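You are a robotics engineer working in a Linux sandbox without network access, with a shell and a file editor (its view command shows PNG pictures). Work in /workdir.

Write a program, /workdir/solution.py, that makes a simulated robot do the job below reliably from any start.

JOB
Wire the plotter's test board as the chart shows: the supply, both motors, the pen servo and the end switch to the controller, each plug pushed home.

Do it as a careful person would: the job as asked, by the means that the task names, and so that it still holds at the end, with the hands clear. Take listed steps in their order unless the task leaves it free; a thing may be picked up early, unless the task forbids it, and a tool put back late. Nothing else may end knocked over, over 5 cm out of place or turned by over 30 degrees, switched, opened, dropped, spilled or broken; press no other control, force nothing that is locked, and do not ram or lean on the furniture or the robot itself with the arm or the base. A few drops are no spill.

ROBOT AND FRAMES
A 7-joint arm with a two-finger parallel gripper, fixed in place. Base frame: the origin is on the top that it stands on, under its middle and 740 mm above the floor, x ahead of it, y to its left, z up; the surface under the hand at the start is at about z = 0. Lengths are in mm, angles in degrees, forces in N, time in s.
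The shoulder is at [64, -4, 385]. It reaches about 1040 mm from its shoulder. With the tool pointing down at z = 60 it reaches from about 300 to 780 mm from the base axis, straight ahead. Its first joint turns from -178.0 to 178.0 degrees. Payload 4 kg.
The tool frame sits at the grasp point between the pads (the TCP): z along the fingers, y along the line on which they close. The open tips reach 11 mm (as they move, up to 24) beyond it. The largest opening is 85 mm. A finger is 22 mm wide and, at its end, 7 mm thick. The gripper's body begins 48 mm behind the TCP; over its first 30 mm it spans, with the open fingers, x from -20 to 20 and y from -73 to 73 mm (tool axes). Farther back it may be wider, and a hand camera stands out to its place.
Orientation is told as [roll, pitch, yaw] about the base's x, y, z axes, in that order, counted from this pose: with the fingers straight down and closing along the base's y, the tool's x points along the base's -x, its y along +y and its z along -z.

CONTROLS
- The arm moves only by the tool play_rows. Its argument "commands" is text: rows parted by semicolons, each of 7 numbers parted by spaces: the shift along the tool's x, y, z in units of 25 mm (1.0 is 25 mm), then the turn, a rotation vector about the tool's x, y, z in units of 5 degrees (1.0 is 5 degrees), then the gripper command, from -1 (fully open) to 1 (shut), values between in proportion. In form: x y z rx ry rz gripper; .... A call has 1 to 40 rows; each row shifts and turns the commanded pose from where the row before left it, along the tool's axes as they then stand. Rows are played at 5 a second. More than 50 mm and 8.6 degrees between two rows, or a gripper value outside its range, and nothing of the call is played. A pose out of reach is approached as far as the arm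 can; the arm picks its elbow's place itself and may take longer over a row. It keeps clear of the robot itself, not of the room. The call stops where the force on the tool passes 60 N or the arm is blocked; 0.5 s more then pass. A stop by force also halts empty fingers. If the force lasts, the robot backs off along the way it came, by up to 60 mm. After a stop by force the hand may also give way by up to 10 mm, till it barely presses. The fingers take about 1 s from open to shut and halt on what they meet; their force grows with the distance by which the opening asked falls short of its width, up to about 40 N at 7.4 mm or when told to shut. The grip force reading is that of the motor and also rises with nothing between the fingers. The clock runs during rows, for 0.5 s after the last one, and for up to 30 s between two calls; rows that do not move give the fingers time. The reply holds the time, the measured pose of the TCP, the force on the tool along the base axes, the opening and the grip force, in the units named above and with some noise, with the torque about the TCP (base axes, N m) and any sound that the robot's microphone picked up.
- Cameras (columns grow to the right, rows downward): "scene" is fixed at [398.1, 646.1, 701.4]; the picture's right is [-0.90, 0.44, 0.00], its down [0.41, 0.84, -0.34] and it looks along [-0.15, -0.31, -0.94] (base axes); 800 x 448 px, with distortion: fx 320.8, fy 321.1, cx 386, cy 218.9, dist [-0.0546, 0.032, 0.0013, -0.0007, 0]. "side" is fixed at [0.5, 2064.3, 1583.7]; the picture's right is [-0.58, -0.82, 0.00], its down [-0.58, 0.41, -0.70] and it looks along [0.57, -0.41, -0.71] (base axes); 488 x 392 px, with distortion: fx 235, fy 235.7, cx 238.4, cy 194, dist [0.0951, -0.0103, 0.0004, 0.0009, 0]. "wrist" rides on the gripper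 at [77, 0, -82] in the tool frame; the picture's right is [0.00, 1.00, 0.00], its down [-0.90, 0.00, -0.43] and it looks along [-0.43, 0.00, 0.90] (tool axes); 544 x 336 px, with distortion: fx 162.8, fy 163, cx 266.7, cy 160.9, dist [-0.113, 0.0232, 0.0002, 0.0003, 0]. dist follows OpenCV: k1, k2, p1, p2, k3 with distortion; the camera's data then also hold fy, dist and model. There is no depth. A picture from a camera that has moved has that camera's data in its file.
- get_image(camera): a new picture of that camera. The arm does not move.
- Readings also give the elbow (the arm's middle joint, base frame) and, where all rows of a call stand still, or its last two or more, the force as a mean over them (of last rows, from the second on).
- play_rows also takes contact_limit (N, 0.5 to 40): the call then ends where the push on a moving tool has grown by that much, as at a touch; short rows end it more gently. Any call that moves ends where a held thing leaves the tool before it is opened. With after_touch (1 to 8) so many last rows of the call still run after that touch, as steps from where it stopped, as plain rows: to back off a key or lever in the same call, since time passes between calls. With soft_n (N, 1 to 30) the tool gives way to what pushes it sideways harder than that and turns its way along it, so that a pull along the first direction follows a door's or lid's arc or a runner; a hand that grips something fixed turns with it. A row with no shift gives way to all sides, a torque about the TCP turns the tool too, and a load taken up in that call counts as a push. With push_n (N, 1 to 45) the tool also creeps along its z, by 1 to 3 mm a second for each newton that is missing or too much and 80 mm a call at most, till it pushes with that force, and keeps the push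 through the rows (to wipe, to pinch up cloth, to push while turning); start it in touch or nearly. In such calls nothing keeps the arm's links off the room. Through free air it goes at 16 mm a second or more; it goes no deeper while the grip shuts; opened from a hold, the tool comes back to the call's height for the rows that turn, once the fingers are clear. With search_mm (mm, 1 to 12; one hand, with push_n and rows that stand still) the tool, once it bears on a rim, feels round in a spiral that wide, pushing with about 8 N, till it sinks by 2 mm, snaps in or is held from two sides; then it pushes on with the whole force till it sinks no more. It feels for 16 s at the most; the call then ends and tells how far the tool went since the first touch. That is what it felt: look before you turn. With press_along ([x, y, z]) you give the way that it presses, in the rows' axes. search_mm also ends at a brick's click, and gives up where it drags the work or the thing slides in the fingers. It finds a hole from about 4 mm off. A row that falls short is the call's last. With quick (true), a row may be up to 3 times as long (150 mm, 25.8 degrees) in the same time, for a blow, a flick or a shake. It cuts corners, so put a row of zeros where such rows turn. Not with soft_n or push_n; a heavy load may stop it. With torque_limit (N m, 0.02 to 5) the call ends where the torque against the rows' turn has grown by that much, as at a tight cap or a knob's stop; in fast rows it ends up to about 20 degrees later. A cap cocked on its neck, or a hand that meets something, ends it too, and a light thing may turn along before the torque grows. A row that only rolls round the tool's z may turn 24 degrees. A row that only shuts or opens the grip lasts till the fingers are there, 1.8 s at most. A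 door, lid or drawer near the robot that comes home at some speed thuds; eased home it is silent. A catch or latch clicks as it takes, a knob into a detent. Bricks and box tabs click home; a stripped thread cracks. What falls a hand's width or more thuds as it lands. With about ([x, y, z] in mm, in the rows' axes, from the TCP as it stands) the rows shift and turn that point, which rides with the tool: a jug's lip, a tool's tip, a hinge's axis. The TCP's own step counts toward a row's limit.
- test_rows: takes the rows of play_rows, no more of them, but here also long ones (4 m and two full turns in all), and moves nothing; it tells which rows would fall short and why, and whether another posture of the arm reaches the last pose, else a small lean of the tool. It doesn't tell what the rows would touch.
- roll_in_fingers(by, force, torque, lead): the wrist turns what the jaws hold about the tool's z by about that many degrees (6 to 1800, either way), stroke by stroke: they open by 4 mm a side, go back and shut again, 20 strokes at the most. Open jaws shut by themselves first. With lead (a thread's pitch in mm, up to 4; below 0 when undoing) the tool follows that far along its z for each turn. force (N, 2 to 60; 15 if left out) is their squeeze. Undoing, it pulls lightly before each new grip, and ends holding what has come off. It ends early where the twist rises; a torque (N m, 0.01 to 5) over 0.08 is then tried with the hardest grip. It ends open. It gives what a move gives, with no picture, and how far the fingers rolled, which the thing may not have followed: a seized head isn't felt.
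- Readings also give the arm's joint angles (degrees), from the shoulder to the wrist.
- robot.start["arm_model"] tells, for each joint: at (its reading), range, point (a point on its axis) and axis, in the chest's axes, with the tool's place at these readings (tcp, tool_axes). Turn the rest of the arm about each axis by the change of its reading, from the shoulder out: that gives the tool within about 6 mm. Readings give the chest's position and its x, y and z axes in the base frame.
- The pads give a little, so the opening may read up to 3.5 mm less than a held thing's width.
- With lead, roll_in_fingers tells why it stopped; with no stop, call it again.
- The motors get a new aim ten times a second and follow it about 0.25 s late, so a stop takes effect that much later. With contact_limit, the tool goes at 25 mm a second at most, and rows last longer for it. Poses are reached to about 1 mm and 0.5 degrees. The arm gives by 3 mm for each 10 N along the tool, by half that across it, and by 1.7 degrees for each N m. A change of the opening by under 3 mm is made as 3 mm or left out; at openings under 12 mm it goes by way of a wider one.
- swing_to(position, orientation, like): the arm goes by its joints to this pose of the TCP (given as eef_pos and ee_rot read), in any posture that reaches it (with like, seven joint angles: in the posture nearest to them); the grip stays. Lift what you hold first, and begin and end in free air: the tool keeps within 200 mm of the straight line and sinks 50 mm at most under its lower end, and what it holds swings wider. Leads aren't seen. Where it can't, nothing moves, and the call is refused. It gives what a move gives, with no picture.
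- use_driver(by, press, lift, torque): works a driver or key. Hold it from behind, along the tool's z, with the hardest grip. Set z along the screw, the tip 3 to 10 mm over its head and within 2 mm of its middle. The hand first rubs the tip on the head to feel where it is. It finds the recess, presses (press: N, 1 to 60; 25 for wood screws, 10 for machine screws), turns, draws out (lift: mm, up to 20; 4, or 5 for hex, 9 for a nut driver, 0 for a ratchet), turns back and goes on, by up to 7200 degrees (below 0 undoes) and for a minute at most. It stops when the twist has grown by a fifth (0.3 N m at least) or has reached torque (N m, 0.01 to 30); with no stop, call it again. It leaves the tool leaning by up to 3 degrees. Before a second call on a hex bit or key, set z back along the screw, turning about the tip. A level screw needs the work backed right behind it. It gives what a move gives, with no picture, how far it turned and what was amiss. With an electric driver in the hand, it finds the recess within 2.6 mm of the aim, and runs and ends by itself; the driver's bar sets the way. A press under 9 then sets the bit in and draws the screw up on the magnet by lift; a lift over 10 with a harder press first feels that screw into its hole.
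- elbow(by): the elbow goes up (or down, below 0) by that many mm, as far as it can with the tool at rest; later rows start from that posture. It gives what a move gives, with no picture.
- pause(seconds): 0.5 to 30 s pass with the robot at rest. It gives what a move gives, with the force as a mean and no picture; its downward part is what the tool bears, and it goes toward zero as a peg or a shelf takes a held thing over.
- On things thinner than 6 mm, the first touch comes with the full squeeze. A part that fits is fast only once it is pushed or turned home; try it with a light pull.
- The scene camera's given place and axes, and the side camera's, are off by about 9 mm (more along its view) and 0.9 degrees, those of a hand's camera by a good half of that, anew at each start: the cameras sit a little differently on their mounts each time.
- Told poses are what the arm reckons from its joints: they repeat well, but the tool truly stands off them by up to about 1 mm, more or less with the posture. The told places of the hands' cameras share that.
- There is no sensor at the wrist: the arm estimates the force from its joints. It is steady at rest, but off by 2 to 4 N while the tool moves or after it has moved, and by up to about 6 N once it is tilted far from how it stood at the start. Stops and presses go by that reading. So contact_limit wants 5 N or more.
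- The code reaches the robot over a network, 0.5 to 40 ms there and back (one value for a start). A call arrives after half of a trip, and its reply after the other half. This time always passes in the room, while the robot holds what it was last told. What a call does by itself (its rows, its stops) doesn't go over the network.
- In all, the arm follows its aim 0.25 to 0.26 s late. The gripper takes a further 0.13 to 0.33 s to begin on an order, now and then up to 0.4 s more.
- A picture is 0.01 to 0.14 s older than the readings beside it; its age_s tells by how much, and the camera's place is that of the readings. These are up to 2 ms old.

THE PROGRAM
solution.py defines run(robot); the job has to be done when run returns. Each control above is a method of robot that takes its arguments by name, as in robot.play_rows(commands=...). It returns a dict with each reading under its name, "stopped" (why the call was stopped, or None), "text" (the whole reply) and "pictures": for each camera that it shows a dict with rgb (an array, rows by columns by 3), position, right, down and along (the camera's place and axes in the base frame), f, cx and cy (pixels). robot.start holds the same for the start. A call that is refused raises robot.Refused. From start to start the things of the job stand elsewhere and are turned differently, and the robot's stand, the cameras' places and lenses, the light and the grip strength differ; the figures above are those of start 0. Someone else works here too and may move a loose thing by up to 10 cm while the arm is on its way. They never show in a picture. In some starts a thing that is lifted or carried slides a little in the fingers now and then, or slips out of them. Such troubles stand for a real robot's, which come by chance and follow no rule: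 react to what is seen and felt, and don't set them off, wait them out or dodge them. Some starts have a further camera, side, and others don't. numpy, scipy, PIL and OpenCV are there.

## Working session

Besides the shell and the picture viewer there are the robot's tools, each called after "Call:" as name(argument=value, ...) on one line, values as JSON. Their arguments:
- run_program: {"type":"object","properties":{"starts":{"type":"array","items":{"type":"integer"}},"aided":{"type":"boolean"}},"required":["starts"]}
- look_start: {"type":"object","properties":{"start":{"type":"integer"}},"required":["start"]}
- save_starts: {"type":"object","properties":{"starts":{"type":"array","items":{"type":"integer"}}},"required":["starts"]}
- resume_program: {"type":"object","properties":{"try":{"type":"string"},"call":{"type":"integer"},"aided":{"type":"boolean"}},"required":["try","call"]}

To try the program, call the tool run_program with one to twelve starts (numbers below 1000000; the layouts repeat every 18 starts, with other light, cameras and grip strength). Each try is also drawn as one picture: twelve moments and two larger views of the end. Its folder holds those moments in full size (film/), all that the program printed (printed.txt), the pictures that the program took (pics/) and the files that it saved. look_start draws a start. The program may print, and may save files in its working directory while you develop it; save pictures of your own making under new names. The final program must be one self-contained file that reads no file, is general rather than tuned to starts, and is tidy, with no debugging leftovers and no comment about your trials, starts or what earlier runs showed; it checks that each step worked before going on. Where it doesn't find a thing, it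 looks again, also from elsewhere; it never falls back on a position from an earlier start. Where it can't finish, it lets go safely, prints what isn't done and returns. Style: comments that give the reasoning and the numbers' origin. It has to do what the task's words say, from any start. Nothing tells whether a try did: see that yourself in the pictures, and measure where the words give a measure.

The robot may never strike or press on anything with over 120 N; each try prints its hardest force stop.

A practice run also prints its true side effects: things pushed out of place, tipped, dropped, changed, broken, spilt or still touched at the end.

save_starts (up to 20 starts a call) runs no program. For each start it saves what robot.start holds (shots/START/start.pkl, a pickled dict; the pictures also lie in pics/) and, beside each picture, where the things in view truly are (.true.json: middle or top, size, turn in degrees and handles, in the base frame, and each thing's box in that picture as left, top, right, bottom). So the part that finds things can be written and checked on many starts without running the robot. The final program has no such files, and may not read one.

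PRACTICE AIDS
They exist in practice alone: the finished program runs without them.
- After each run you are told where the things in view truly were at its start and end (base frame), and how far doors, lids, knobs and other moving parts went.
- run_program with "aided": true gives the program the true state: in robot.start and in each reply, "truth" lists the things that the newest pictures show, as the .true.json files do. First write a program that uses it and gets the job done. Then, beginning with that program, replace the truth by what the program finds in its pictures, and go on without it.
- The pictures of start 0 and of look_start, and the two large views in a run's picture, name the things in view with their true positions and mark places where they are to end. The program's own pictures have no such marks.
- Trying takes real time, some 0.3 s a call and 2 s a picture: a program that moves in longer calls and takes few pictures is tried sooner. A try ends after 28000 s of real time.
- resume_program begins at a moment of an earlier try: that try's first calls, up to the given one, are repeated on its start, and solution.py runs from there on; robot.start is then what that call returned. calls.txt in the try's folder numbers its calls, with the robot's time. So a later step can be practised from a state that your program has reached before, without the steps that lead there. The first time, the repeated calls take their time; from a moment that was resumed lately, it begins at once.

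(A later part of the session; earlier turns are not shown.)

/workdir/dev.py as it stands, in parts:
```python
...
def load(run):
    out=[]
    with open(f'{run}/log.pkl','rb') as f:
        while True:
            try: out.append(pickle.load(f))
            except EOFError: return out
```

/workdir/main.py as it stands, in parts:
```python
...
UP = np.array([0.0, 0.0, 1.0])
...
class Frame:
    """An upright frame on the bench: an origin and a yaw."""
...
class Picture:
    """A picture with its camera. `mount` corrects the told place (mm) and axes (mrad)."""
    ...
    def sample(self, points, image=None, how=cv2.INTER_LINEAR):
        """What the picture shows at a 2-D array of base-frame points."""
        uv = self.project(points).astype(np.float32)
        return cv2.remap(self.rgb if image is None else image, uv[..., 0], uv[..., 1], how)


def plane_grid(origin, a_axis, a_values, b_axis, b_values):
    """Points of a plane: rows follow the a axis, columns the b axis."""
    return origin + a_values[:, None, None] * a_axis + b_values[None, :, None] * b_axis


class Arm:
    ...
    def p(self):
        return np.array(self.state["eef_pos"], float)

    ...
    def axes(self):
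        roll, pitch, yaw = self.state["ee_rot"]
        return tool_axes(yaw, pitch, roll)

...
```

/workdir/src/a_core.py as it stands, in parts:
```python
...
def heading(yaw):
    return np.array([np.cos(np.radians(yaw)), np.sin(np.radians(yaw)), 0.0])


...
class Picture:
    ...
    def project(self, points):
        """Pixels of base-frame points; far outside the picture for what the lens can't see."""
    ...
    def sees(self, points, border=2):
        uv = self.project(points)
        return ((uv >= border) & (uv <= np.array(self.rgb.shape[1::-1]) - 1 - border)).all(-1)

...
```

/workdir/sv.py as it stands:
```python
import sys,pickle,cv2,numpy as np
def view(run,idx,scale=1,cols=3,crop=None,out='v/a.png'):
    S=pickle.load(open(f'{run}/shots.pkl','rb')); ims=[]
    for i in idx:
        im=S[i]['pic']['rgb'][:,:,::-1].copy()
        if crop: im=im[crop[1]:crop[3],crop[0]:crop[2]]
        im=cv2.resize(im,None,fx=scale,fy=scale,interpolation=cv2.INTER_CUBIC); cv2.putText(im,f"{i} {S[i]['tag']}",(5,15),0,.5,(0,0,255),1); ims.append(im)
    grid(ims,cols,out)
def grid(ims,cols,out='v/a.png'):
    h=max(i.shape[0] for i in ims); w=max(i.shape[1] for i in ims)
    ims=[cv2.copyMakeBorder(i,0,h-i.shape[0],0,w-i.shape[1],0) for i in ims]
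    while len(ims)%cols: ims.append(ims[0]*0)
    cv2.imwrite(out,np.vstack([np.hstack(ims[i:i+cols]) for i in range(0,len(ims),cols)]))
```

Call:
run_program(starts=[2,3,4,5,6,7,9,11,12,13,14,17], aided=true)

```text
start 2: the program ran to its end; ended at 41 s after 28 calls; force stops 0; side effects: none; picture: runs/007_start2/film.png
truly, at the start (base frame, mm): black lead middle [572.0, 39.0, 3.0]; black plug middle [533.0, -62.0, 7.0], turned 143.0 degrees; black plug middle [485.0, -25.0, 7.0], turned 143.0 degrees; red lead middle [895.0, -204.0, 3.0]; red plug middle [830.0, -290.0, 7.0], turned 126.0 degrees; red plug middle [794.0, -242.0, 7.0], turned 126.0 degrees; blue lead middle [577.0, 140.0, 2.0]; blue plug middle [483.0, 87.0, 7.0], turned 103.0 degrees; blue plug middle [469.0, 146.0, 7.0], turned 103.0 degrees; orange lead middle [789.0, -175.0, 3.0]; orange plug middle [692.0, -223.0, 7.0], turned 100.0 degrees; orange plug middle [682.0, -163.0, 7.0], turned 100.0 degrees; green lead middle [625.0, -33.0, 3.0]; green plug middle [617.0, -141.0, 7.0], turned 159.0 degrees; green plug middle [560.0, -119.0, 7.0], turned 159.0 degrees; wiring chart middle [316.0, -315.0, 133.0], turned 130.0 degrees
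truly, at the end (base frame, mm): black lead middle [572.0, 39.0, 3.0]; black plug middle [533.0, -62.0, 7.0], turned 143.0 degrees; black plug middle [485.0, -25.0, 7.0], turned 143.0 degrees; red lead middle [895.0, -204.0, 3.0]; red plug middle [830.0, -290.0, 7.0], turned 126.0 degrees; red plug middle [794.0, -242.0, 7.0], turned 126.0 degrees; blue lead middle [577.0, 140.0, 2.0]; blue plug middle [483.0, 87.0, 7.0], turned 103.0 degrees; blue plug middle [469.0, 146.0, 7.0], turned 103.0 degrees; orange lead middle [789.0, -175.0, 3.0]; orange plug middle [692.0, -223.0, 7.0], turned 100.0 degrees; orange plug middle [682.0, -163.0, 7.0], turned 100.0 degrees; green lead middle [625.0, -33.0, 3.0]; green plug middle [617.0, -141.0, 7.0], turned 159.0 degrees; green plug middle [560.0, -119.0, 7.0], turned 159.0 degrees; wiring chart middle [316.0, -315.0, 133.0], turned 130.0 degrees
board [ 5.168e+02 -1.882e+02 -2.000e-01] -134.97 mount [-3.1 -0.4 -4.9 -4.3  5.4 -4. ] t 25.9 [-3.0, 68.2, 10.7, 56.0, 10.2, 71.5, 49.0]
reach [-33, 67, 54, 7]

start 3: the program ran to its end; ended at 35 s after 28 calls; force stops 0; side effects: none; picture: runs/007_start3/film.png
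truly, at the start (base frame, mm): black lead middle [500.0, -15.0, 3.0]; black plug middle [434.0, -103.0, 7.0], turned 133.0 degrees; black plug middle [402.0, -56.0, 7.0], turned 127.0 degrees; red lead middle [771.0, -286.0, 3.0]; red plug middle [737.0, -389.0, 7.0], turned 145.0 degrees; red plug middle [687.0, -355.0, 7.0], turned 145.0 degrees; blue lead middle [435.0, 108.0, 3.0]; blue plug middle [364.0, 26.0, 7.0], turned 122.0 degrees; blue plug middle [332.0, 77.0, 7.0], turned 123.0 degrees; orange lead middle [757.0, -148.0, 3.0]; orange plug middle [669.0, -210.0, 7.0], turned 109.0 degrees; orange plug middle [650.0, -153.0, 7.0], turned 109.0 degrees; green lead middle [584.0, -44.0, 3.0]; green plug middle [556.0, -151.0, 7.0], turned 155.0 degrees; green plug middle [513.0, -117.0, 7.0], turned 153.0 degrees
truly, at the end (base frame, mm): black lead middle [500.0, -15.0, 3.0]; black plug middle [434.0, -103.0, 7.0], turned 133.0 degrees; black plug middle [402.0, -56.0, 7.0], turned 127.0 degrees; red lead middle [771.0, -286.0, 3.0]; red plug middle [737.0, -389.0, 7.0], turned 145.0 degrees; red plug middle [687.0, -355.0, 7.0], turned 145.0 degrees; blue lead middle [435.0, 108.0, 3.0]; blue plug middle [364.0, 26.0, 7.0], turned 122.0 degrees; blue plug middle [332.0, 77.0, 7.0], turned 123.0 degrees; orange lead middle [757.0, -148.0, 3.0]; orange plug middle [669.0, -210.0, 7.0], turned 109.0 degrees; orange plug middle [650.0, -153.0, 7.0], turned 109.0 degrees; green lead middle [584.0, -44.0, 3.0]; green plug middle [556.0, -151.0, 7.0], turned 155.0 degrees; green plug middle [513.0, -117.0, 7.0], turned 153.0 degrees; wiring chart middle [265.0, -371.0, 133.0], turned 126.0 degrees
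board [ 483.4 -223.2   -0.9] -135.01 mount [ 1.1  1.7  3.4  7.4 -0.6  1.3] t 20.8 [-7.1, 64.4, 9.0, 65.4, 13.7, 65.1, 49.6]
reach [-22, 80, 24, -29]

start 4: the program ran to its end; ended at 40 s after 28 calls; force stops 0; side effects: none; picture: runs/007_start4/film.png
truly, at the start (base frame, mm): black lead middle [501.0, 34.0, 3.0]; black plug middle [420.0, -42.0, 7.0], turned 120.0 degrees; black plug middle [401.0, 8.0, 7.0], turned 123.0 degrees; red lead middle [767.0, -270.0, 3.0]; red plug middle [684.0, -340.0, 7.0], turned 114.0 degrees; red plug middle [660.0, -285.0, 7.0], turned 114.0 degrees; blue lead middle [402.0, 64.0, 3.0]; blue plug middle [308.0, 10.0, 7.0], turned 104.0 degrees; blue plug middle [294.0, 68.0, 7.0], turned 103.0 degrees; orange lead middle [658.0, -84.0, 3.0]; orange plug middle [651.0, -191.0, 7.0], turned 160.0 degrees; orange plug middle [594.0, -171.0, 7.0], turned 160.0 degrees; green lead middle [585.0, -26.0, 3.0]; green plug middle [548.0, -127.0, 7.0], turned 144.0 degrees; green plug middle [500.0, -92.0, 7.0], turned 144.0 degrees; wiring chart middle [240.0, -367.0, 133.0], turned 140.0 degrees
truly, at the end (base frame, mm): black lead middle [501.0, 34.0, 3.0]; black plug middle [420.0, -42.0, 7.0], turned 120.0 degrees; black plug middle [401.0, 8.0, 7.0], turned 123.0 degrees; red lead middle [767.0, -270.0, 3.0]; red plug middle [684.0, -340.0, 7.0], turned 114.0 degrees; red plug middle [660.0, -285.0, 7.0], turned 114.0 degrees; blue lead middle [402.0, 64.0, 3.0]; blue plug middle [308.0, 10.0, 7.0], turned 104.0 degrees; blue plug middle [294.0, 68.0, 7.0], turned 103.0 degrees; orange lead middle [658.0, -84.0, 3.0]; orange plug middle [651.0, -191.0, 7.0], turned 160.0 degrees; orange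 plug middle [594.0, -171.0, 7.0], turned 160.0 degrees; green lead middle [585.0, -26.0, 3.0]; green plug middle [548.0, -127.0, 7.0], turned 144.0 degrees; green plug middle [500.0, -92.0, 7.0], turned 144.0 degrees; wiring chart middle [240.0, -367.0, 133.0], turned 140.0 degrees
board [ 447.2 -188.5   -0.5] -134.81 mount [ 1.7  2.4 -2.6  3.3  1.7 -6. ] t 25.7 [-3.1, 60.4, 9.4, 76.2, 13.5, 59.8, 45.3]
reach [27, 128, -16, -62]

start 5: the program ran to its end; ended at 41 s after 28 calls; force stops 0; side effects: none; picture: runs/007_start5/film.png
truly, at the start (base frame, mm): black lead middle [534.0, 5.0, 3.0]; black plug middle [470.0, -83.0, 7.0], turned 131.0 degrees; black plug middle [434.0, -36.0, 7.0], turned 128.0 degrees; red lead middle [797.0, -231.0, 4.0]; red plug middle [785.0, -337.0, 7.0], turned 160.0 degrees; red plug middle [730.0, -316.0, 7.0], turned 156.0 degrees; blue lead middle [488.0, 132.0, 3.0]; blue plug middle [417.0, 51.0, 7.0], turned 123.0 degrees; blue plug middle [385.0, 101.0, 7.0], turned 123.0 degrees; orange lead middle [711.0, -236.0, 3.0]; orange plug middle [628.0, -303.0, 7.0], turned 112.0 degrees; orange plug middle [603.0, -249.0, 7.0], turned 112.0 degrees; green lead middle [537.0, -29.0, 4.0]; green plug middle [549.0, -135.0, 7.0], turned 167.0 degrees; green plug middle [489.0, -126.0, 7.0], turned 169.0 degrees; wiring chart middle [225.0, -342.0, 133.0], turned 145.0 degrees
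truly, at the end (base frame, mm): black lead middle [534.0, 5.0, 3.0]; black plug middle [470.0, -83.0, 7.0], turned 131.0 degrees; black plug middle [434.0, -36.0, 7.0], turned 128.0 degrees; red lead middle [797.0, -231.0, 4.0]; red plug middle [785.0, -337.0, 7.0], turned 160.0 degrees; red plug middle [730.0, -316.0, 7.0], turned 156.0 degrees; blue lead middle [488.0, 132.0, 3.0]; blue plug middle [417.0, 51.0, 7.0], turned 123.0 degrees; blue plug middle [385.0, 101.0, 7.0], turned 123.0 degrees; orange lead middle [711.0, -236.0, 3.0]; orange plug middle [628.0, -303.0, 7.0], turned 112.0 degrees; orange plug middle [603.0, -249.0, 7.0], turned 112.0 degrees; green lead middle [537.0, -29.0, 4.0]; green plug middle [549.0, -135.0, 7.0], turned 167.0 degrees; green plug middle [489.0, -126.0, 7.0], turned 169.0 degrees
board [ 4.839e+02 -2.237e+02 -1.000e-01] -134.9 mount [ 0.7  1.3  6.2  7.3  1.5 -6.9] t 25.9 [-6.6, 64.3, 10.0, 66.2, 13.1, 64.3, 50.1]
reach [-23, 79, 24, -29]

start 6: the program ran to its end; ended at 33 s after 28 calls; force stops 0; side effects: none; picture: runs/007_start6/film.png
truly, at the start (base frame, mm): black lead middle [380.0, 438.0, 3.0]; black plug middle [436.0, 346.0, 7.0], turned -165.0 degrees; black plug middle [379.0, 330.0, 7.0], turned -165.0 degrees; red lead middle [802.0, 455.0, 3.0]; red plug middle [820.0, 349.0, 7.0], turned 173.0 degrees; red plug middle [760.0, 356.0, 7.0], turned 173.0 degrees; blue lead middle [229.0, 456.0, 3.0]; blue plug middle [286.0, 364.0, 7.0], turned -164.0 degrees; blue plug middle [229.0, 348.0, 7.0], turned -164.0 degrees; orange lead middle [651.0, 486.0, 3.0]; orange plug middle [668.0, 380.0, 7.0], turned 173.0 degrees; orange plug middle [608.0, 387.0, 7.0], turned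 173.0 degrees; green lead middle [557.0, 472.0, 3.0]; green plug middle [517.0, 372.0, 7.0], turned 142.0 degrees; green plug middle [470.0, 409.0, 7.0], turned 142.0 degrees
truly, at the end (base frame, mm): black lead middle [380.0, 438.0, 3.0]; black plug middle [436.0, 346.0, 7.0], turned -165.0 degrees; black plug middle [379.0, 330.0, 7.0], turned -165.0 degrees; red lead middle [802.0, 455.0, 3.0]; red plug middle [820.0, 349.0, 7.0], turned 173.0 degrees; red plug middle [760.0, 356.0, 7.0], turned 173.0 degrees; blue lead middle [229.0, 456.0, 3.0]; blue plug middle [286.0, 364.0, 7.0], turned -164.0 degrees; blue plug middle [229.0, 348.0, 7.0], turned -164.0 degrees; orange lead middle [651.0, 486.0, 3.0]; orange plug middle [668.0, 380.0, 7.0], turned 173.0 degrees; orange plug middle [608.0, 387.0, 7.0], turned 173.0 degrees; green lead middle [557.0, 472.0, 3.0]; green plug middle [517.0, 372.0, 7.0], turned 142.0 degrees; green plug middle [470.0, 409.0, 7.0], turned 142.0 degrees; wiring chart middle [376.0, 47.0, 133.0], turned 175.0 degrees
board [499.  282.7   0.8] -90.01 mount [ 4.4  1.4 -0.8 -3.1  4.9  4.6] t 18.9 [50.6, 75.8, 20.4, 38.6, -2.0, 84.1, 48.0]
reach [-49, 46, 113, 78]

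start 7: the program ran to its end; ended at 34 s after 28 calls; force stops 0; side effects: none; picture: runs/007_start7/film.png
truly, at the start (base frame, mm): black lead middle [383.0, 421.0, 3.0]; black plug middle [406.0, 315.0, 7.0], turned 176.0 degrees; black plug middle [346.0, 319.0, 7.0], turned 176.0 degrees; red lead middle [847.0, 381.0, 3.0]; red plug middle [835.0, 273.0, 7.0], turned 158.0 degrees; red plug middle [780.0, 296.0, 7.0], turned 158.0 degrees; blue lead middle [255.0, 381.0, 3.0]; blue plug middle [251.0, 273.0, 7.0], turned 162.0 degrees; blue plug middle [194.0, 292.0, 7.0], turned 162.0 degrees; orange lead middle [667.0, 332.0, 3.0]; orange plug middle [662.0, 224.0, 7.0], turned 161.0 degrees; orange plug middle [605.0, 243.0, 7.0], turned 161.0 degrees; green lead middle [460.0, 356.0, 3.0]; green plug middle [503.0, 257.0, 7.0], turned -173.0 degrees; green plug middle [443.0, 250.0, 7.0], turned -173.0 degrees
truly, at the end (base frame, mm): black lead middle [383.0, 421.0, 3.0]; black plug middle [406.0, 315.0, 7.0], turned 176.0 degrees; black plug middle [346.0, 319.0, 7.0], turned 176.0 degrees; red lead middle [847.0, 381.0, 3.0]; red plug middle [835.0, 273.0, 7.0], turned 158.0 degrees; red plug middle [780.0, 296.0, 7.0], turned 158.0 degrees; blue lead middle [255.0, 381.0, 3.0]; blue plug middle [251.0, 273.0, 7.0], turned 162.0 degrees; blue plug middle [194.0, 292.0, 7.0], turned 162.0 degrees; orange lead middle [667.0, 332.0, 3.0]; orange plug middle [662.0, 224.0, 7.0], turned 161.0 degrees; orange plug middle [605.0, 243.0, 7.0], turned 161.0 degrees; green lead middle [460.0, 356.0, 3.0]; green plug middle [503.0, 257.0, 7.0], turned -173.0 degrees; green plug middle [443.0, 250.0, 7.0], turned -173.0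 degrees
board [ 4.993e+02  1.838e+02 -4.000e-01] -90.04 mount [-0.1 -6.1 -2.  -1.5 -5.3 -2.9] t 20.0 [41.6, 65.6, 9.5, 62.5, 12.0, 67.8, 47.5]
reach [-15, 85, 38, -8]

start 9: the program ran to its end; ended at 36 s after 28 calls; force stops 0; side effects: none; picture: runs/007_start9/film.png
truly, at the start (base frame, mm): black lead middle [500.0, 171.0, 3.0]; black plug middle [500.0, 63.0, 7.0], turned 163.0 degrees; black plug middle [442.0, 79.0, 7.0], turned 164.0 degrees; red lead middle [760.0, -60.0, 3.0]; red plug middle [760.0, -168.0, 7.0], turned 164.0 degrees; red plug middle [703.0, -151.0, 7.0], turned 164.0 degrees; blue lead middle [487.0, 243.0, 3.0]; blue plug middle [435.0, 148.0, 7.0], turned 134.0 degrees; blue plug middle [392.0, 191.0, 7.0], turned 135.0 degrees; orange lead middle [667.0, -98.0, 3.0]; orange plug middle [625.0, -197.0, 7.0], turned 141.0 degrees; orange plug middle [579.0, -160.0, 7.0], turned 141.0 degrees; green lead middle [539.0, 11.0, 3.0]; green plug middle [480.0, -79.0, 7.0], turned 130.0 degrees; green plug middle [441.0, -33.0, 7.0], turned 130.0 degrees
truly, at the end (base frame, mm): black lead middle [500.0, 171.0, 3.0]; black plug middle [500.0, 63.0, 7.0], turned 163.0 degrees; black plug middle [442.0, 79.0, 7.0], turned 164.0 degrees; red lead middle [760.0, -60.0, 3.0]; red plug middle [760.0, -168.0, 7.0], turned 164.0 degrees; red plug middle [703.0, -151.0, 7.0], turned 164.0 degrees; blue lead middle [487.0, 243.0, 3.0]; blue plug middle [435.0, 148.0, 7.0], turned 134.0 degrees; blue plug middle [392.0, 191.0, 7.0], turned 135.0 degrees; orange lead middle [667.0, -98.0, 3.0]; orange plug middle [625.0, -197.0, 7.0], turned 141.0 degrees; orange plug middle [579.0, -160.0, 7.0], turned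 141.0 degrees; green lead middle [539.0, 11.0, 3.0]; green plug middle [480.0, -79.0, 7.0], turned 130.0 degrees; green plug middle [441.0, -33.0, 7.0], turned 130.0 degrees; wiring chart middle [321.0, -351.0, 133.0], turned 142.0 degrees
board [ 4.460e+02 -1.173e+02  4.000e-01] -134.9 mount [-0.9  0.9 -4.4  2.7 13.3 -1.5] t 21.8 [3.5, 59.3, 8.7, 79.2, 12.1, 59.7, 39.3]
reach [62, 160, -10, -39]

start 11: the program ran to its end; ended at 36 s after 28 calls; force stops 0; side effects: none; picture: runs/007_start11/film.png
truly, at the start (base frame, mm): black lead middle [312.0, 472.0, 3.0]; black plug middle [343.0, 368.0, 7.0], turned 180.0 degrees; black plug middle [283.0, 368.0, 7.0], turned 180.0 degrees; red lead middle [668.0, 524.0, 3.0]; red plug middle [708.0, 423.0, 7.0], turned -175.0 degrees; red plug middle [648.0, 418.0, 7.0], turned -175.0 degrees; blue lead middle [198.0, 462.0, 3.0]; blue plug middle [194.0, 354.0, 7.0], turned 161.0 degrees; blue plug middle [137.0, 374.0, 7.0], turned 161.0 degrees; orange lead middle [575.0, 526.0, 3.0]; orange plug middle [583.0, 419.0, 7.0], turned 168.0 degrees; orange plug middle [524.0, 431.0, 7.0], turned 168.0 degrees; green lead middle [436.0, 468.0, 3.0]; green plug middle [481.0, 370.0, 7.0], turned -172.0 degrees; green plug middle [422.0, 361.0, 7.0], turned -172.0 degrees; wiring chart middle [390.0, 18.0, 133.0], turned 179.0 degrees
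truly, at the end (base frame, mm): black lead middle [312.0, 472.0, 3.0]; black plug middle [343.0, 368.0, 7.0], turned 180.0 degrees; black plug middle [283.0, 368.0, 7.0], turned 180.0 degrees; red lead middle [668.0, 524.0, 3.0]; red plug middle [708.0, 423.0, 7.0], turned -175.0 degrees; red plug middle [648.0, 418.0, 7.0], turned -175.0 degrees; blue lead middle [198.0, 462.0, 3.0]; blue plug middle [194.0, 354.0, 7.0], turned 161.0 degrees; blue plug middle [137.0, 374.0, 7.0], turned 161.0 degrees; orange lead middle [575.0, 526.0, 3.0]; orange plug middle [583.0, 419.0, 7.0], turned 168.0 degrees; orange plug middle [524.0, 431.0, 7.0], turned 168.0 degrees; green lead middle [436.0, 468.0, 3.0]; green plug middle [481.0, 370.0, 7.0], turned -172.0 degrees; green plug middle [422.0, 361.0, 7.0], turned -172.0 degrees; wiring chart middle [390.0, 18.0, 133.0], turned 179.0 degrees
board [ 4.501e+02  2.838e+02 -1.000e-01] -90.08 mount [-0.8 -1.9 -9.6 -3.5 -7.9  9.7] t 21.4 [54.4, 71.5, 19.9, 49.5, -1.2, 78.6, 45.6]
reach [-5, 89, 89, 62]

start 12: the program ran to its end; ended at 37 s after 28 calls; force stops 0; side effects: none; picture: runs/007_start12/film.png
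truly, at the start (base frame, mm): black lead middle [628.0, -72.0, 3.0]; black plug middle [542.0, -120.0, 7.0], turned 102.0 degrees; black plug middle [524.0, -102.0, 7.0], turned 115.0 degrees; red lead middle [826.0, -316.0, 3.0]; red plug middle [761.0, -402.0, 7.0], turned 127.0 degrees; red plug middle [725.0, -354.0, 7.0], turned 127.0 degrees; blue lead middle [392.0, 72.0, 3.0]; blue plug middle [346.0, -26.0, 7.0], turned 139.0 degrees; blue plug middle [301.0, 13.0, 7.0], turned 139.0 degrees; orange lead middle [672.0, -286.0, 3.0]; orange plug middle [620.0, -380.0, 7.0], turned 135.0 degrees; orange plug middle [578.0, -337.0, 7.0], turned 135.0 degrees; green lead middle [613.0, -182.0, 3.0]; green plug middle [537.0, -259.0, 7.0], turned 118.0 degrees; green plug middle [509.0, -206.0, 7.0], turned 122.0 degrees
truly, at the end (base frame, mm): black lead middle [628.0, -72.0, 3.0]; black plug middle [542.0, -120.0, 7.0], turned 102.0 degrees; black plug middle [524.0, -102.0, 7.0], turned 115.0 degrees; red lead middle [826.0, -316.0, 3.0]; red plug middle [761.0, -402.0, 7.0], turned 127.0 degrees; red plug middle [725.0, -354.0, 7.0], turned 127.0 degrees; blue lead middle [392.0, 72.0, 3.0]; blue plug middle [346.0, -26.0, 7.0], turned 139.0 degrees; blue plug middle [301.0, 13.0, 7.0], turned 139.0 degrees; orange lead middle [672.0, -286.0, 3.0]; orange plug middle [620.0, -380.0, 7.0], turned 135.0 degrees; orange plug middle [578.0, -337.0, 7.0], turned 135.0 degrees; green lead middle [613.0, -182.0, 3.0]; green plug middle [537.0, -259.0, 7.0], turned 118.0 degrees; green plug middle [509.0, -206.0, 7.0], turned 122.0 degrees
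board [ 448.3 -258.6   -1. ] -135.08 mount [ 8.4  0.3  6.2 -7.8 -0.6  5.3] t 22.1 [-9.3, 61.2, 10.6, 74.0, 14.1, 58.6, 51.4]
reach [-13, 91, -1, -61]

start 13: the program ran to its end; ended at 37 s after 28 calls; force stops 0; side effects: none; picture: runs/007_start13/film.png
truly, at the start (base frame, mm): black lead middle [457.0, 107.0, 4.0]; black plug middle [434.0, 9.0, 7.0], turned 147.0 degrees; black plug middle [382.0, 23.0, 7.0], turned 151.0 degrees; red lead middle [763.0, -134.0, 3.0]; red plug middle [714.0, -230.0, 7.0], turned 137.0 degrees; red plug middle [670.0, -189.0, 7.0], turned 137.0 degrees; blue lead middle [423.0, 104.0, 4.0]; blue plug middle [327.0, 60.0, 7.0], turned 99.0 degrees; blue plug middle [315.0, 118.0, 7.0], turned 100.0 degrees; orange lead middle [641.0, -34.0, 5.0]; orange plug middle [625.0, -140.0, 7.0], turned 156.0 degrees; orange plug middle [570.0, -116.0, 7.0], turned 153.0 degrees; green lead middle [604.0, -1.0, 3.0]; green plug middle [524.0, -74.0, 7.0], turned 117.0 degrees; green plug middle [499.0, -19.0, 7.0], turned 115.0 degrees
truly, at the end (base frame, mm): black lead middle [457.0, 107.0, 4.0]; black plug middle [434.0, 9.0, 7.0], turned 147.0 degrees; black plug middle [382.0, 23.0, 7.0], turned 151.0 degrees; red lead middle [763.0, -134.0, 3.0]; red plug middle [714.0, -230.0, 7.0], turned 137.0 degrees; red plug middle [670.0, -189.0, 7.0], turned 137.0 degrees; blue lead middle [423.0, 104.0, 4.0]; blue plug middle [327.0, 60.0, 7.0], turned 99.0 degrees; blue plug middle [315.0, 118.0, 7.0], turned 100.0 degrees; orange lead middle [641.0, -34.0, 5.0]; orange plug middle [625.0, -140.0, 7.0], turned 156.0 degrees; orange plug middle [570.0, -116.0, 7.0], turned 153.0 degrees; green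 lead middle [604.0, -1.0, 3.0]; green plug middle [524.0, -74.0, 7.0], turned 117.0 degrees; green plug middle [499.0, -19.0, 7.0], turned 115.0 degrees; wiring chart middle [347.0, -375.0, 133.0], turned 130.0 degrees
board [ 447.5 -117.5   -0.8] -135.17 mount [ 4.6 -2.6  2.5 -5.  -3.6  0.5] t 22.8 [3.6, 59.5, 9.0, 78.6, 11.8, 60.0, 39.6]
reach [61, 159, -8, -36]

start 14: the program ran to its end; ended at 42 s after 28 calls; force stops 0; side effects: none; picture: runs/007_start14/film.png
truly, at the start (base frame, mm): black lead middle [549.0, -83.0, 3.0]; black plug middle [489.0, -172.0, 7.0], turned 131.0 degrees; black plug middle [450.0, -126.0, 7.0], turned 131.0 degrees; red lead middle [759.0, -285.0, 3.0]; red plug middle [742.0, -392.0, 7.0], turned 155.0 degrees; red plug middle [688.0, -366.0, 7.0], turned 155.0 degrees; blue lead middle [569.0, 90.0, 2.0]; blue plug middle [513.0, -3.0, 7.0], turned 132.0 degrees; blue plug middle [472.0, 42.0, 7.0], turned 132.0 degrees; orange lead middle [697.0, -158.0, 3.0]; orange plug middle [694.0, -266.0, 7.0], turned 163.0 degrees; orange plug middle [637.0, -248.0, 7.0], turned 163.0 degrees; green lead middle [589.0, -38.0, 4.0]; green plug middle [577.0, -142.0, 7.0], turned 156.0 degrees; green plug middle [523.0, -125.0, 7.0], turned 156.0 degrees; wiring chart middle [240.0, -363.0, 133.0], turned 128.0 degrees
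truly, at the end (base frame, mm): black lead middle [549.0, -83.0, 3.0]; black plug middle [489.0, -172.0, 7.0], turned 131.0 degrees; black plug middle [450.0, -126.0, 7.0], turned 131.0 degrees; red lead middle [759.0, -285.0, 3.0]; red plug middle [742.0, -392.0, 7.0], turned 155.0 degrees; red plug middle [688.0, -366.0, 7.0], turned 155.0 degrees; blue lead middle [569.0, 90.0, 2.0]; blue plug middle [513.0, -3.0, 7.0], turned 132.0 degrees; blue plug middle [472.0, 42.0, 7.0], turned 132.0 degrees; orange lead middle [697.0, -158.0, 3.0]; orange plug middle [694.0, -266.0, 7.0], turned 163.0 degrees; orange plug middle [637.0, -248.0, 7.0], turned 163.0 degrees; green lead middle [589.0, -38.0, 4.0]; green plug middle [577.0, -142.0, 7.0], turned 156.0 degrees; green plug middle [523.0, -125.0, 7.0], turned 156.0 degrees
board [ 4.849e+02 -2.232e+02 -1.000e-01] -135.11 mount [ 2.7  0.  -7.4  0.9 -6.5  5.5] t 27.5 [-6.2, 65.0, 10.6, 64.4, 12.3, 65.4, 50.3]
reach [-23, 78, 26, -27]

start 17: the program ran to its end; ended at 42 s after 28 calls; force stops 0; side effects: none; picture: runs/007_start17/film.png
truly, at the start (base frame, mm): black lead middle [571.0, -1.0, 3.0]; black plug middle [504.0, -86.0, 7.0], turned 126.0 degrees; black plug middle [469.0, -37.0, 7.0], turned 126.0 degrees; red lead middle [790.0, -196.0, 3.0]; red plug middle [799.0, -303.0, 7.0], turned 169.0 degrees; red plug middle [740.0, -291.0, 7.0], turned 169.0 degrees; blue lead middle [504.0, 114.0, 3.0]; blue plug middle [453.0, 19.0, 7.0], turned 135.0 degrees; blue plug middle [410.0, 61.0, 7.0], turned 135.0 degrees; orange lead middle [659.0, -19.0, 3.0]; orange plug middle [660.0, -127.0, 7.0], turned 164.0 degrees; orange plug middle [602.0, -111.0, 7.0], turned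 164.0 degrees; green lead middle [613.0, -92.0, 3.0]; green plug middle [559.0, -172.0, 7.0], turned 139.0 degrees; green plug middle [514.0, -132.0, 7.0], turned 139.0 degrees; wiring chart middle [275.0, -364.0, 133.0], turned 132.0 degrees
truly, at the end (base frame, mm): black lead middle [571.0, -1.0, 3.0]; black plug middle [504.0, -86.0, 7.0], turned 126.0 degrees; black plug middle [469.0, -37.0, 7.0], turned 126.0 degrees; red lead middle [790.0, -196.0, 3.0]; red plug middle [799.0, -303.0, 7.0], turned 169.0 degrees; red plug middle [740.0, -291.0, 7.0], turned 169.0 degrees; blue lead middle [504.0, 114.0, 3.0]; blue plug middle [453.0, 19.0, 7.0], turned 135.0 degrees; blue plug middle [410.0, 61.0, 7.0], turned 135.0 degrees; orange lead middle [659.0, -19.0, 3.0]; orange plug middle [660.0, -127.0, 7.0], turned 164.0 degrees; orange plug middle [602.0, -111.0, 7.0], turned 164.0 degrees; green lead middle [613.0, -92.0, 3.0]; green plug middle [559.0, -172.0, 7.0], turned 139.0 degrees; green plug middle [514.0, -132.0, 7.0], turned 139.0 degrees; wiring chart middle [275.0, -364.0, 133.0], turned 132.0 degrees
board [ 482.6 -224.6   -0. ] -135.03 mount [-0.3 -4.6 -4.8  1.5 -1.2 -1.4] t 26.6 [-7.0, 64.4, 10.3, 65.6, 12.7, 64.6, 50.9]
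reach [-22, 80, 24, -30]
```

```bash
cd /workdir; cat > data.py <<'E'
import glob,pickle,dev,numpy as np,cv2
from main import *
from sv import grid
RUNS={int(r.split('start')[1]):r for r in sorted(glob.glob('/workdir/runs/00[67]_start*'))}
def survey(s):
    o,y,m=pickle.load(open(RUNS[s]+'/cal.pkl','rb')); L=dev.load(RUNS[s])
    im=[r for n,k,r in L if n=='get_image']
    T={}
    for n,k,r in L:
        tr=r.get('truth') or []
        if isinstance(tr,dict): tr=tr['things']
        for t in tr:
            if 'plug' in t['name']: T[(t['name'],tuple(t['centre']))]=t
    return Frame(o,y),[Picture(r['pictures']['wrist'],m) for r in im[-6:]],list(T.values())
def ortho(p,b,z=7,s=1.,x=(30,-330),y=(420,-420)):
    return p.sample(plane_grid(b.origin+z*UP,b.axes[:,0],np.arange(x[0],x[1],-s),b.axes[:,1],np.arange(y[0],y[1],-s)))[:,:,::-1].copy()
E
python3 - <<'E'
from data import *
ims=[]
for s,k in ((10,3),(10,4),(12,3),(14,3),(9,2),(0,5),(17,4),(5,3),(13,3),(15,5),(2,4),(13,4)):
    b,P,T=survey(s); im=P[k].rgb[:230,110:430,::-1]; im=cv2.resize(im,None,fx=1.65,fy=1.65,interpolation=cv2.INTER_CUBIC); cv2.putText(im,str(s),(5,20),0,.7,(0,0,255),2); ims.append(im)
grid(ims,3)
print(len(T))
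E
```

```text
10
```

View /workdir/v/a.png

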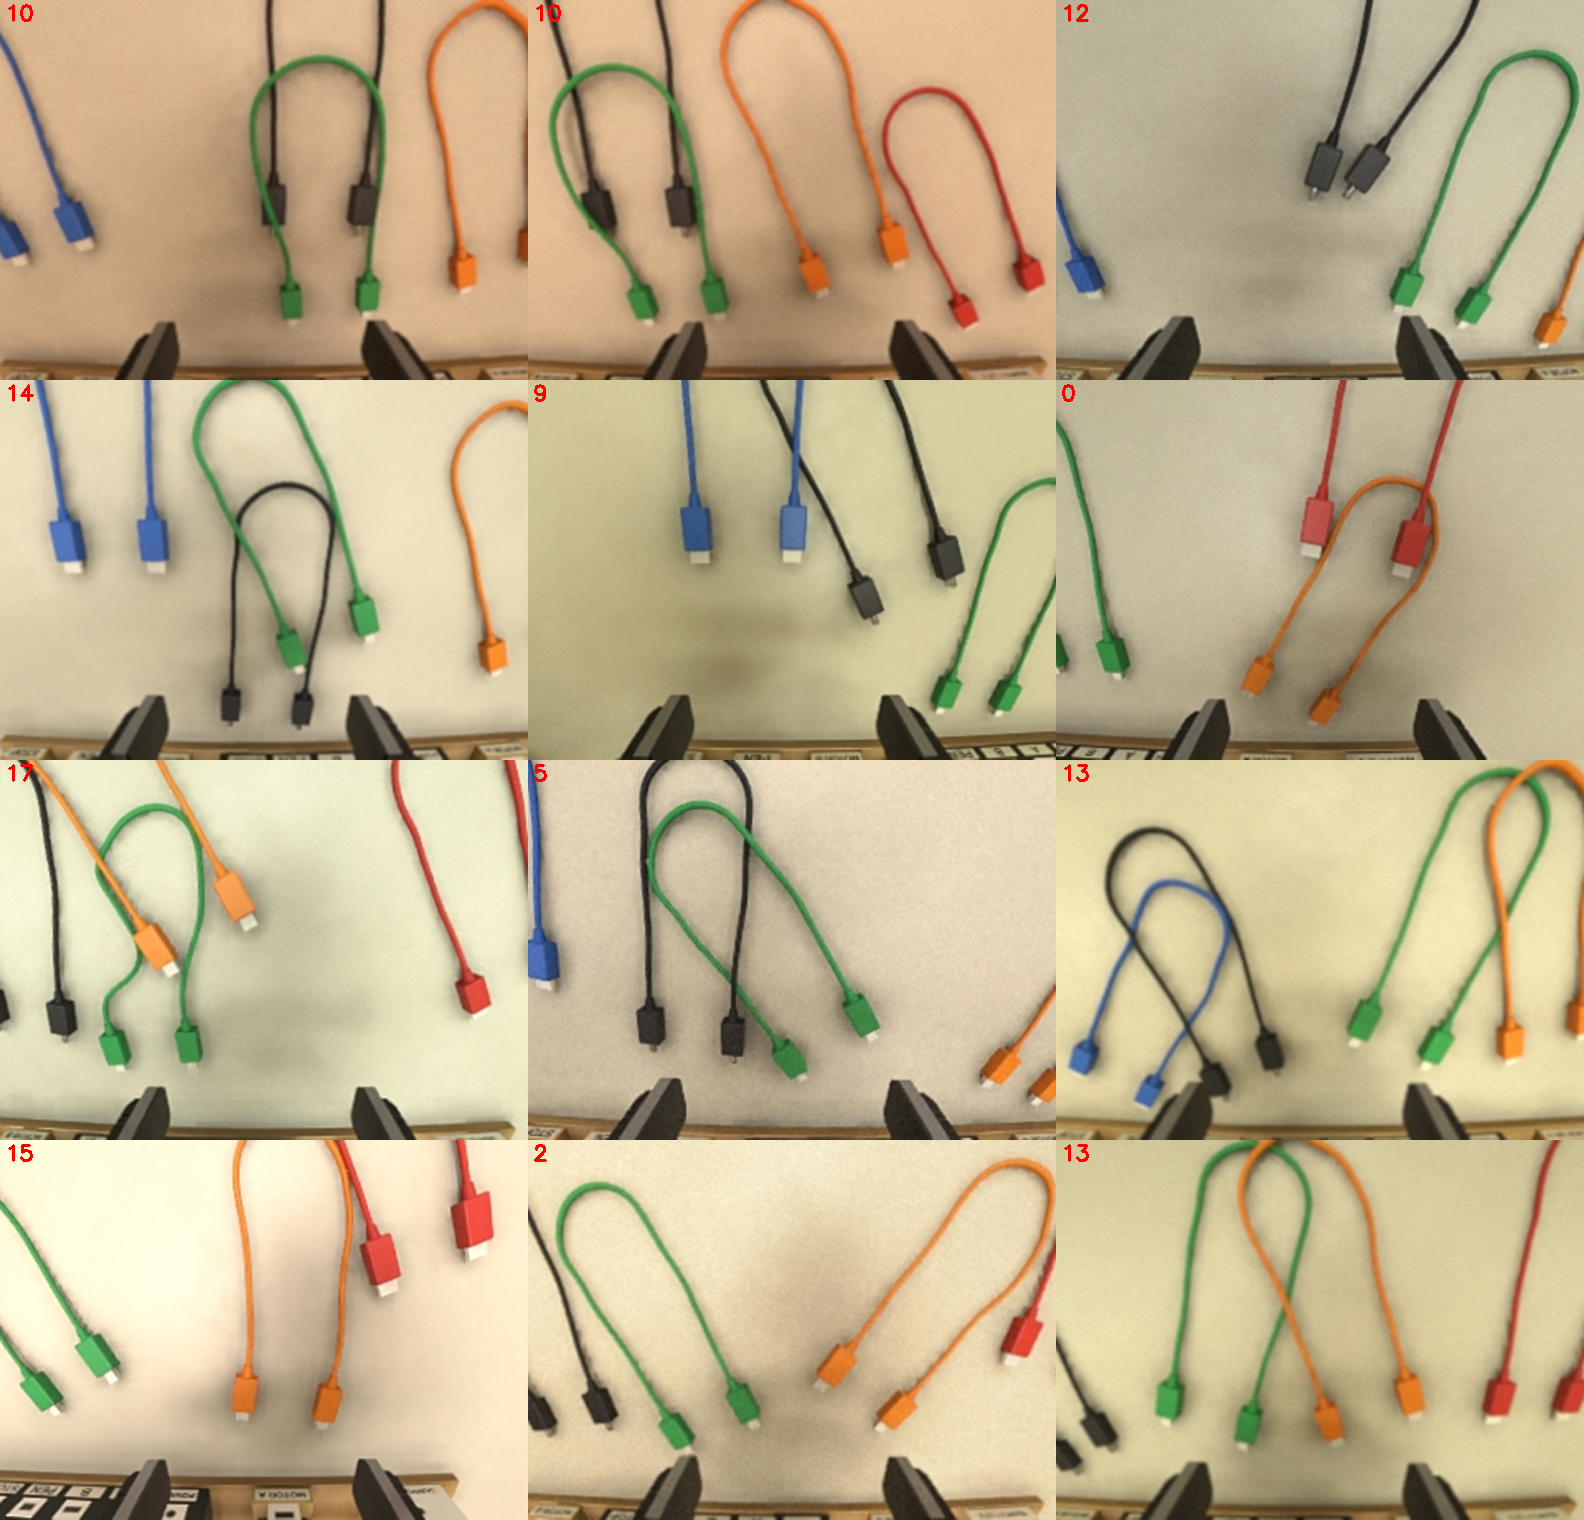

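```bash
cd /workdir; cat > stat.py.txt <<'E'
E
rm stat.py.txt; python3 - <<'E'
from data import *
import colorsys
D={}
for s in RUNS:
    b,P,T=survey(s)
    for p in P:
        g=plane_grid(b.origin,b.axes[:,0],np.arange(-200,-20,4.),b.axes[:,1],np.arange(-350,350,4.))
        ok=p.sees(g)&(p.project(g)[...,1]<170)
        w=np.median(p.sample(g)[ok],0)
        D.setdefault('table',[]).append(w)
        for t in T:
            c=np.array(t['centre'])+[0,0,6]-4*heading(t['yaw']+90); uv=p.project(c)
            if p.sees(c,8) and uv[1]<175 and abs(uv[0]-267)<200:
                u,v=uv.round().astype(int); px=np.median(p.rgb[v-1:v+2,u-1:u+2].reshape(-1,3),0)/w
                D.setdefault(t['name'],[]).append(px)
print(np.percentile(D.pop('table'),[0,10,50,90,100],axis=0))
for k,v in D.items():
    v=np.array(v,np.float32); h=cv2.cvtColor(v[None],cv2.COLOR_RGB2HSV)[0]; h[:,0]=(h[:,0]+60)%360-60
    print(k,len(v)); print(np.percentile(np.c_[h,v],[0,3,50,97,100],axis=0).T.round(2).tolist())
E
```

```text
[[174.  156.  122. ]
 [188.  174.5 142. ]
 [215.  200.  168.5]
 [237.5 224.  189.5]
 [252.  239.  210. ]]
black plug 126
[[-40.99, 37.28, 233.08, 278.49, 293.6], [0.02, 0.02, 0.1, 0.17, 0.58], [0.19, 0.21, 0.33, 0.46, 0.7], [0.19, 0.21, 0.3, 0.39, 0.44], [0.19, 0.21, 0.31, 0.41, 0.7], [0.19, 0.21, 0.33, 0.45, 0.52]]
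red plug 83
[[-4.43, -2.12, 2.03, 3.66, 4.16], [0.53, 0.56, 0.68, 0.72, 0.73], [0.77, 0.8, 0.92, 1.03, 1.07], [0.77, 0.8, 0.92, 1.03, 1.07], [0.25, 0.26, 0.32, 0.42, 0.47], [0.21, 0.23, 0.29, 0.44, 0.51]]
blue plug 88
[[221.05, 221.96, 223.01, 224.28, 224.34], [0.57, 0.6, 0.69, 0.76, 0.78], [0.78, 0.81, 0.96, 1.18, 1.2], [0.19, 0.21, 0.29, 0.46, 0.5], [0.37, 0.39, 0.49, 0.64, 0.69], [0.78, 0.81, 0.96, 1.18, 1.2]]
orange plug 124
[[25.13, 25.86, 29.02, 32.38, 33.98], [0.48, 0.52, 0.75, 0.82, 0.83], [0.82, 0.9, 1.11, 1.19, 1.24], [0.82, 0.9, 1.11, 1.19, 1.24], [0.45, 0.51, 0.7, 0.81, 0.84], [0.15, 0.17, 0.28, 0.52, 0.56]]
green plug 134
[[134.66, 137.21, 140.36, 142.79, 143.64], [0.5, 0.54, 0.58, 0.62, 0.63], [0.57, 0.62, 0.81, 0.88, 0.89], [0.25, 0.26, 0.34, 0.39, 0.42], [0.57, 0.62, 0.81, 0.88, 0.89], [0.34, 0.36, 0.5, 0.56, 0.6]]
```

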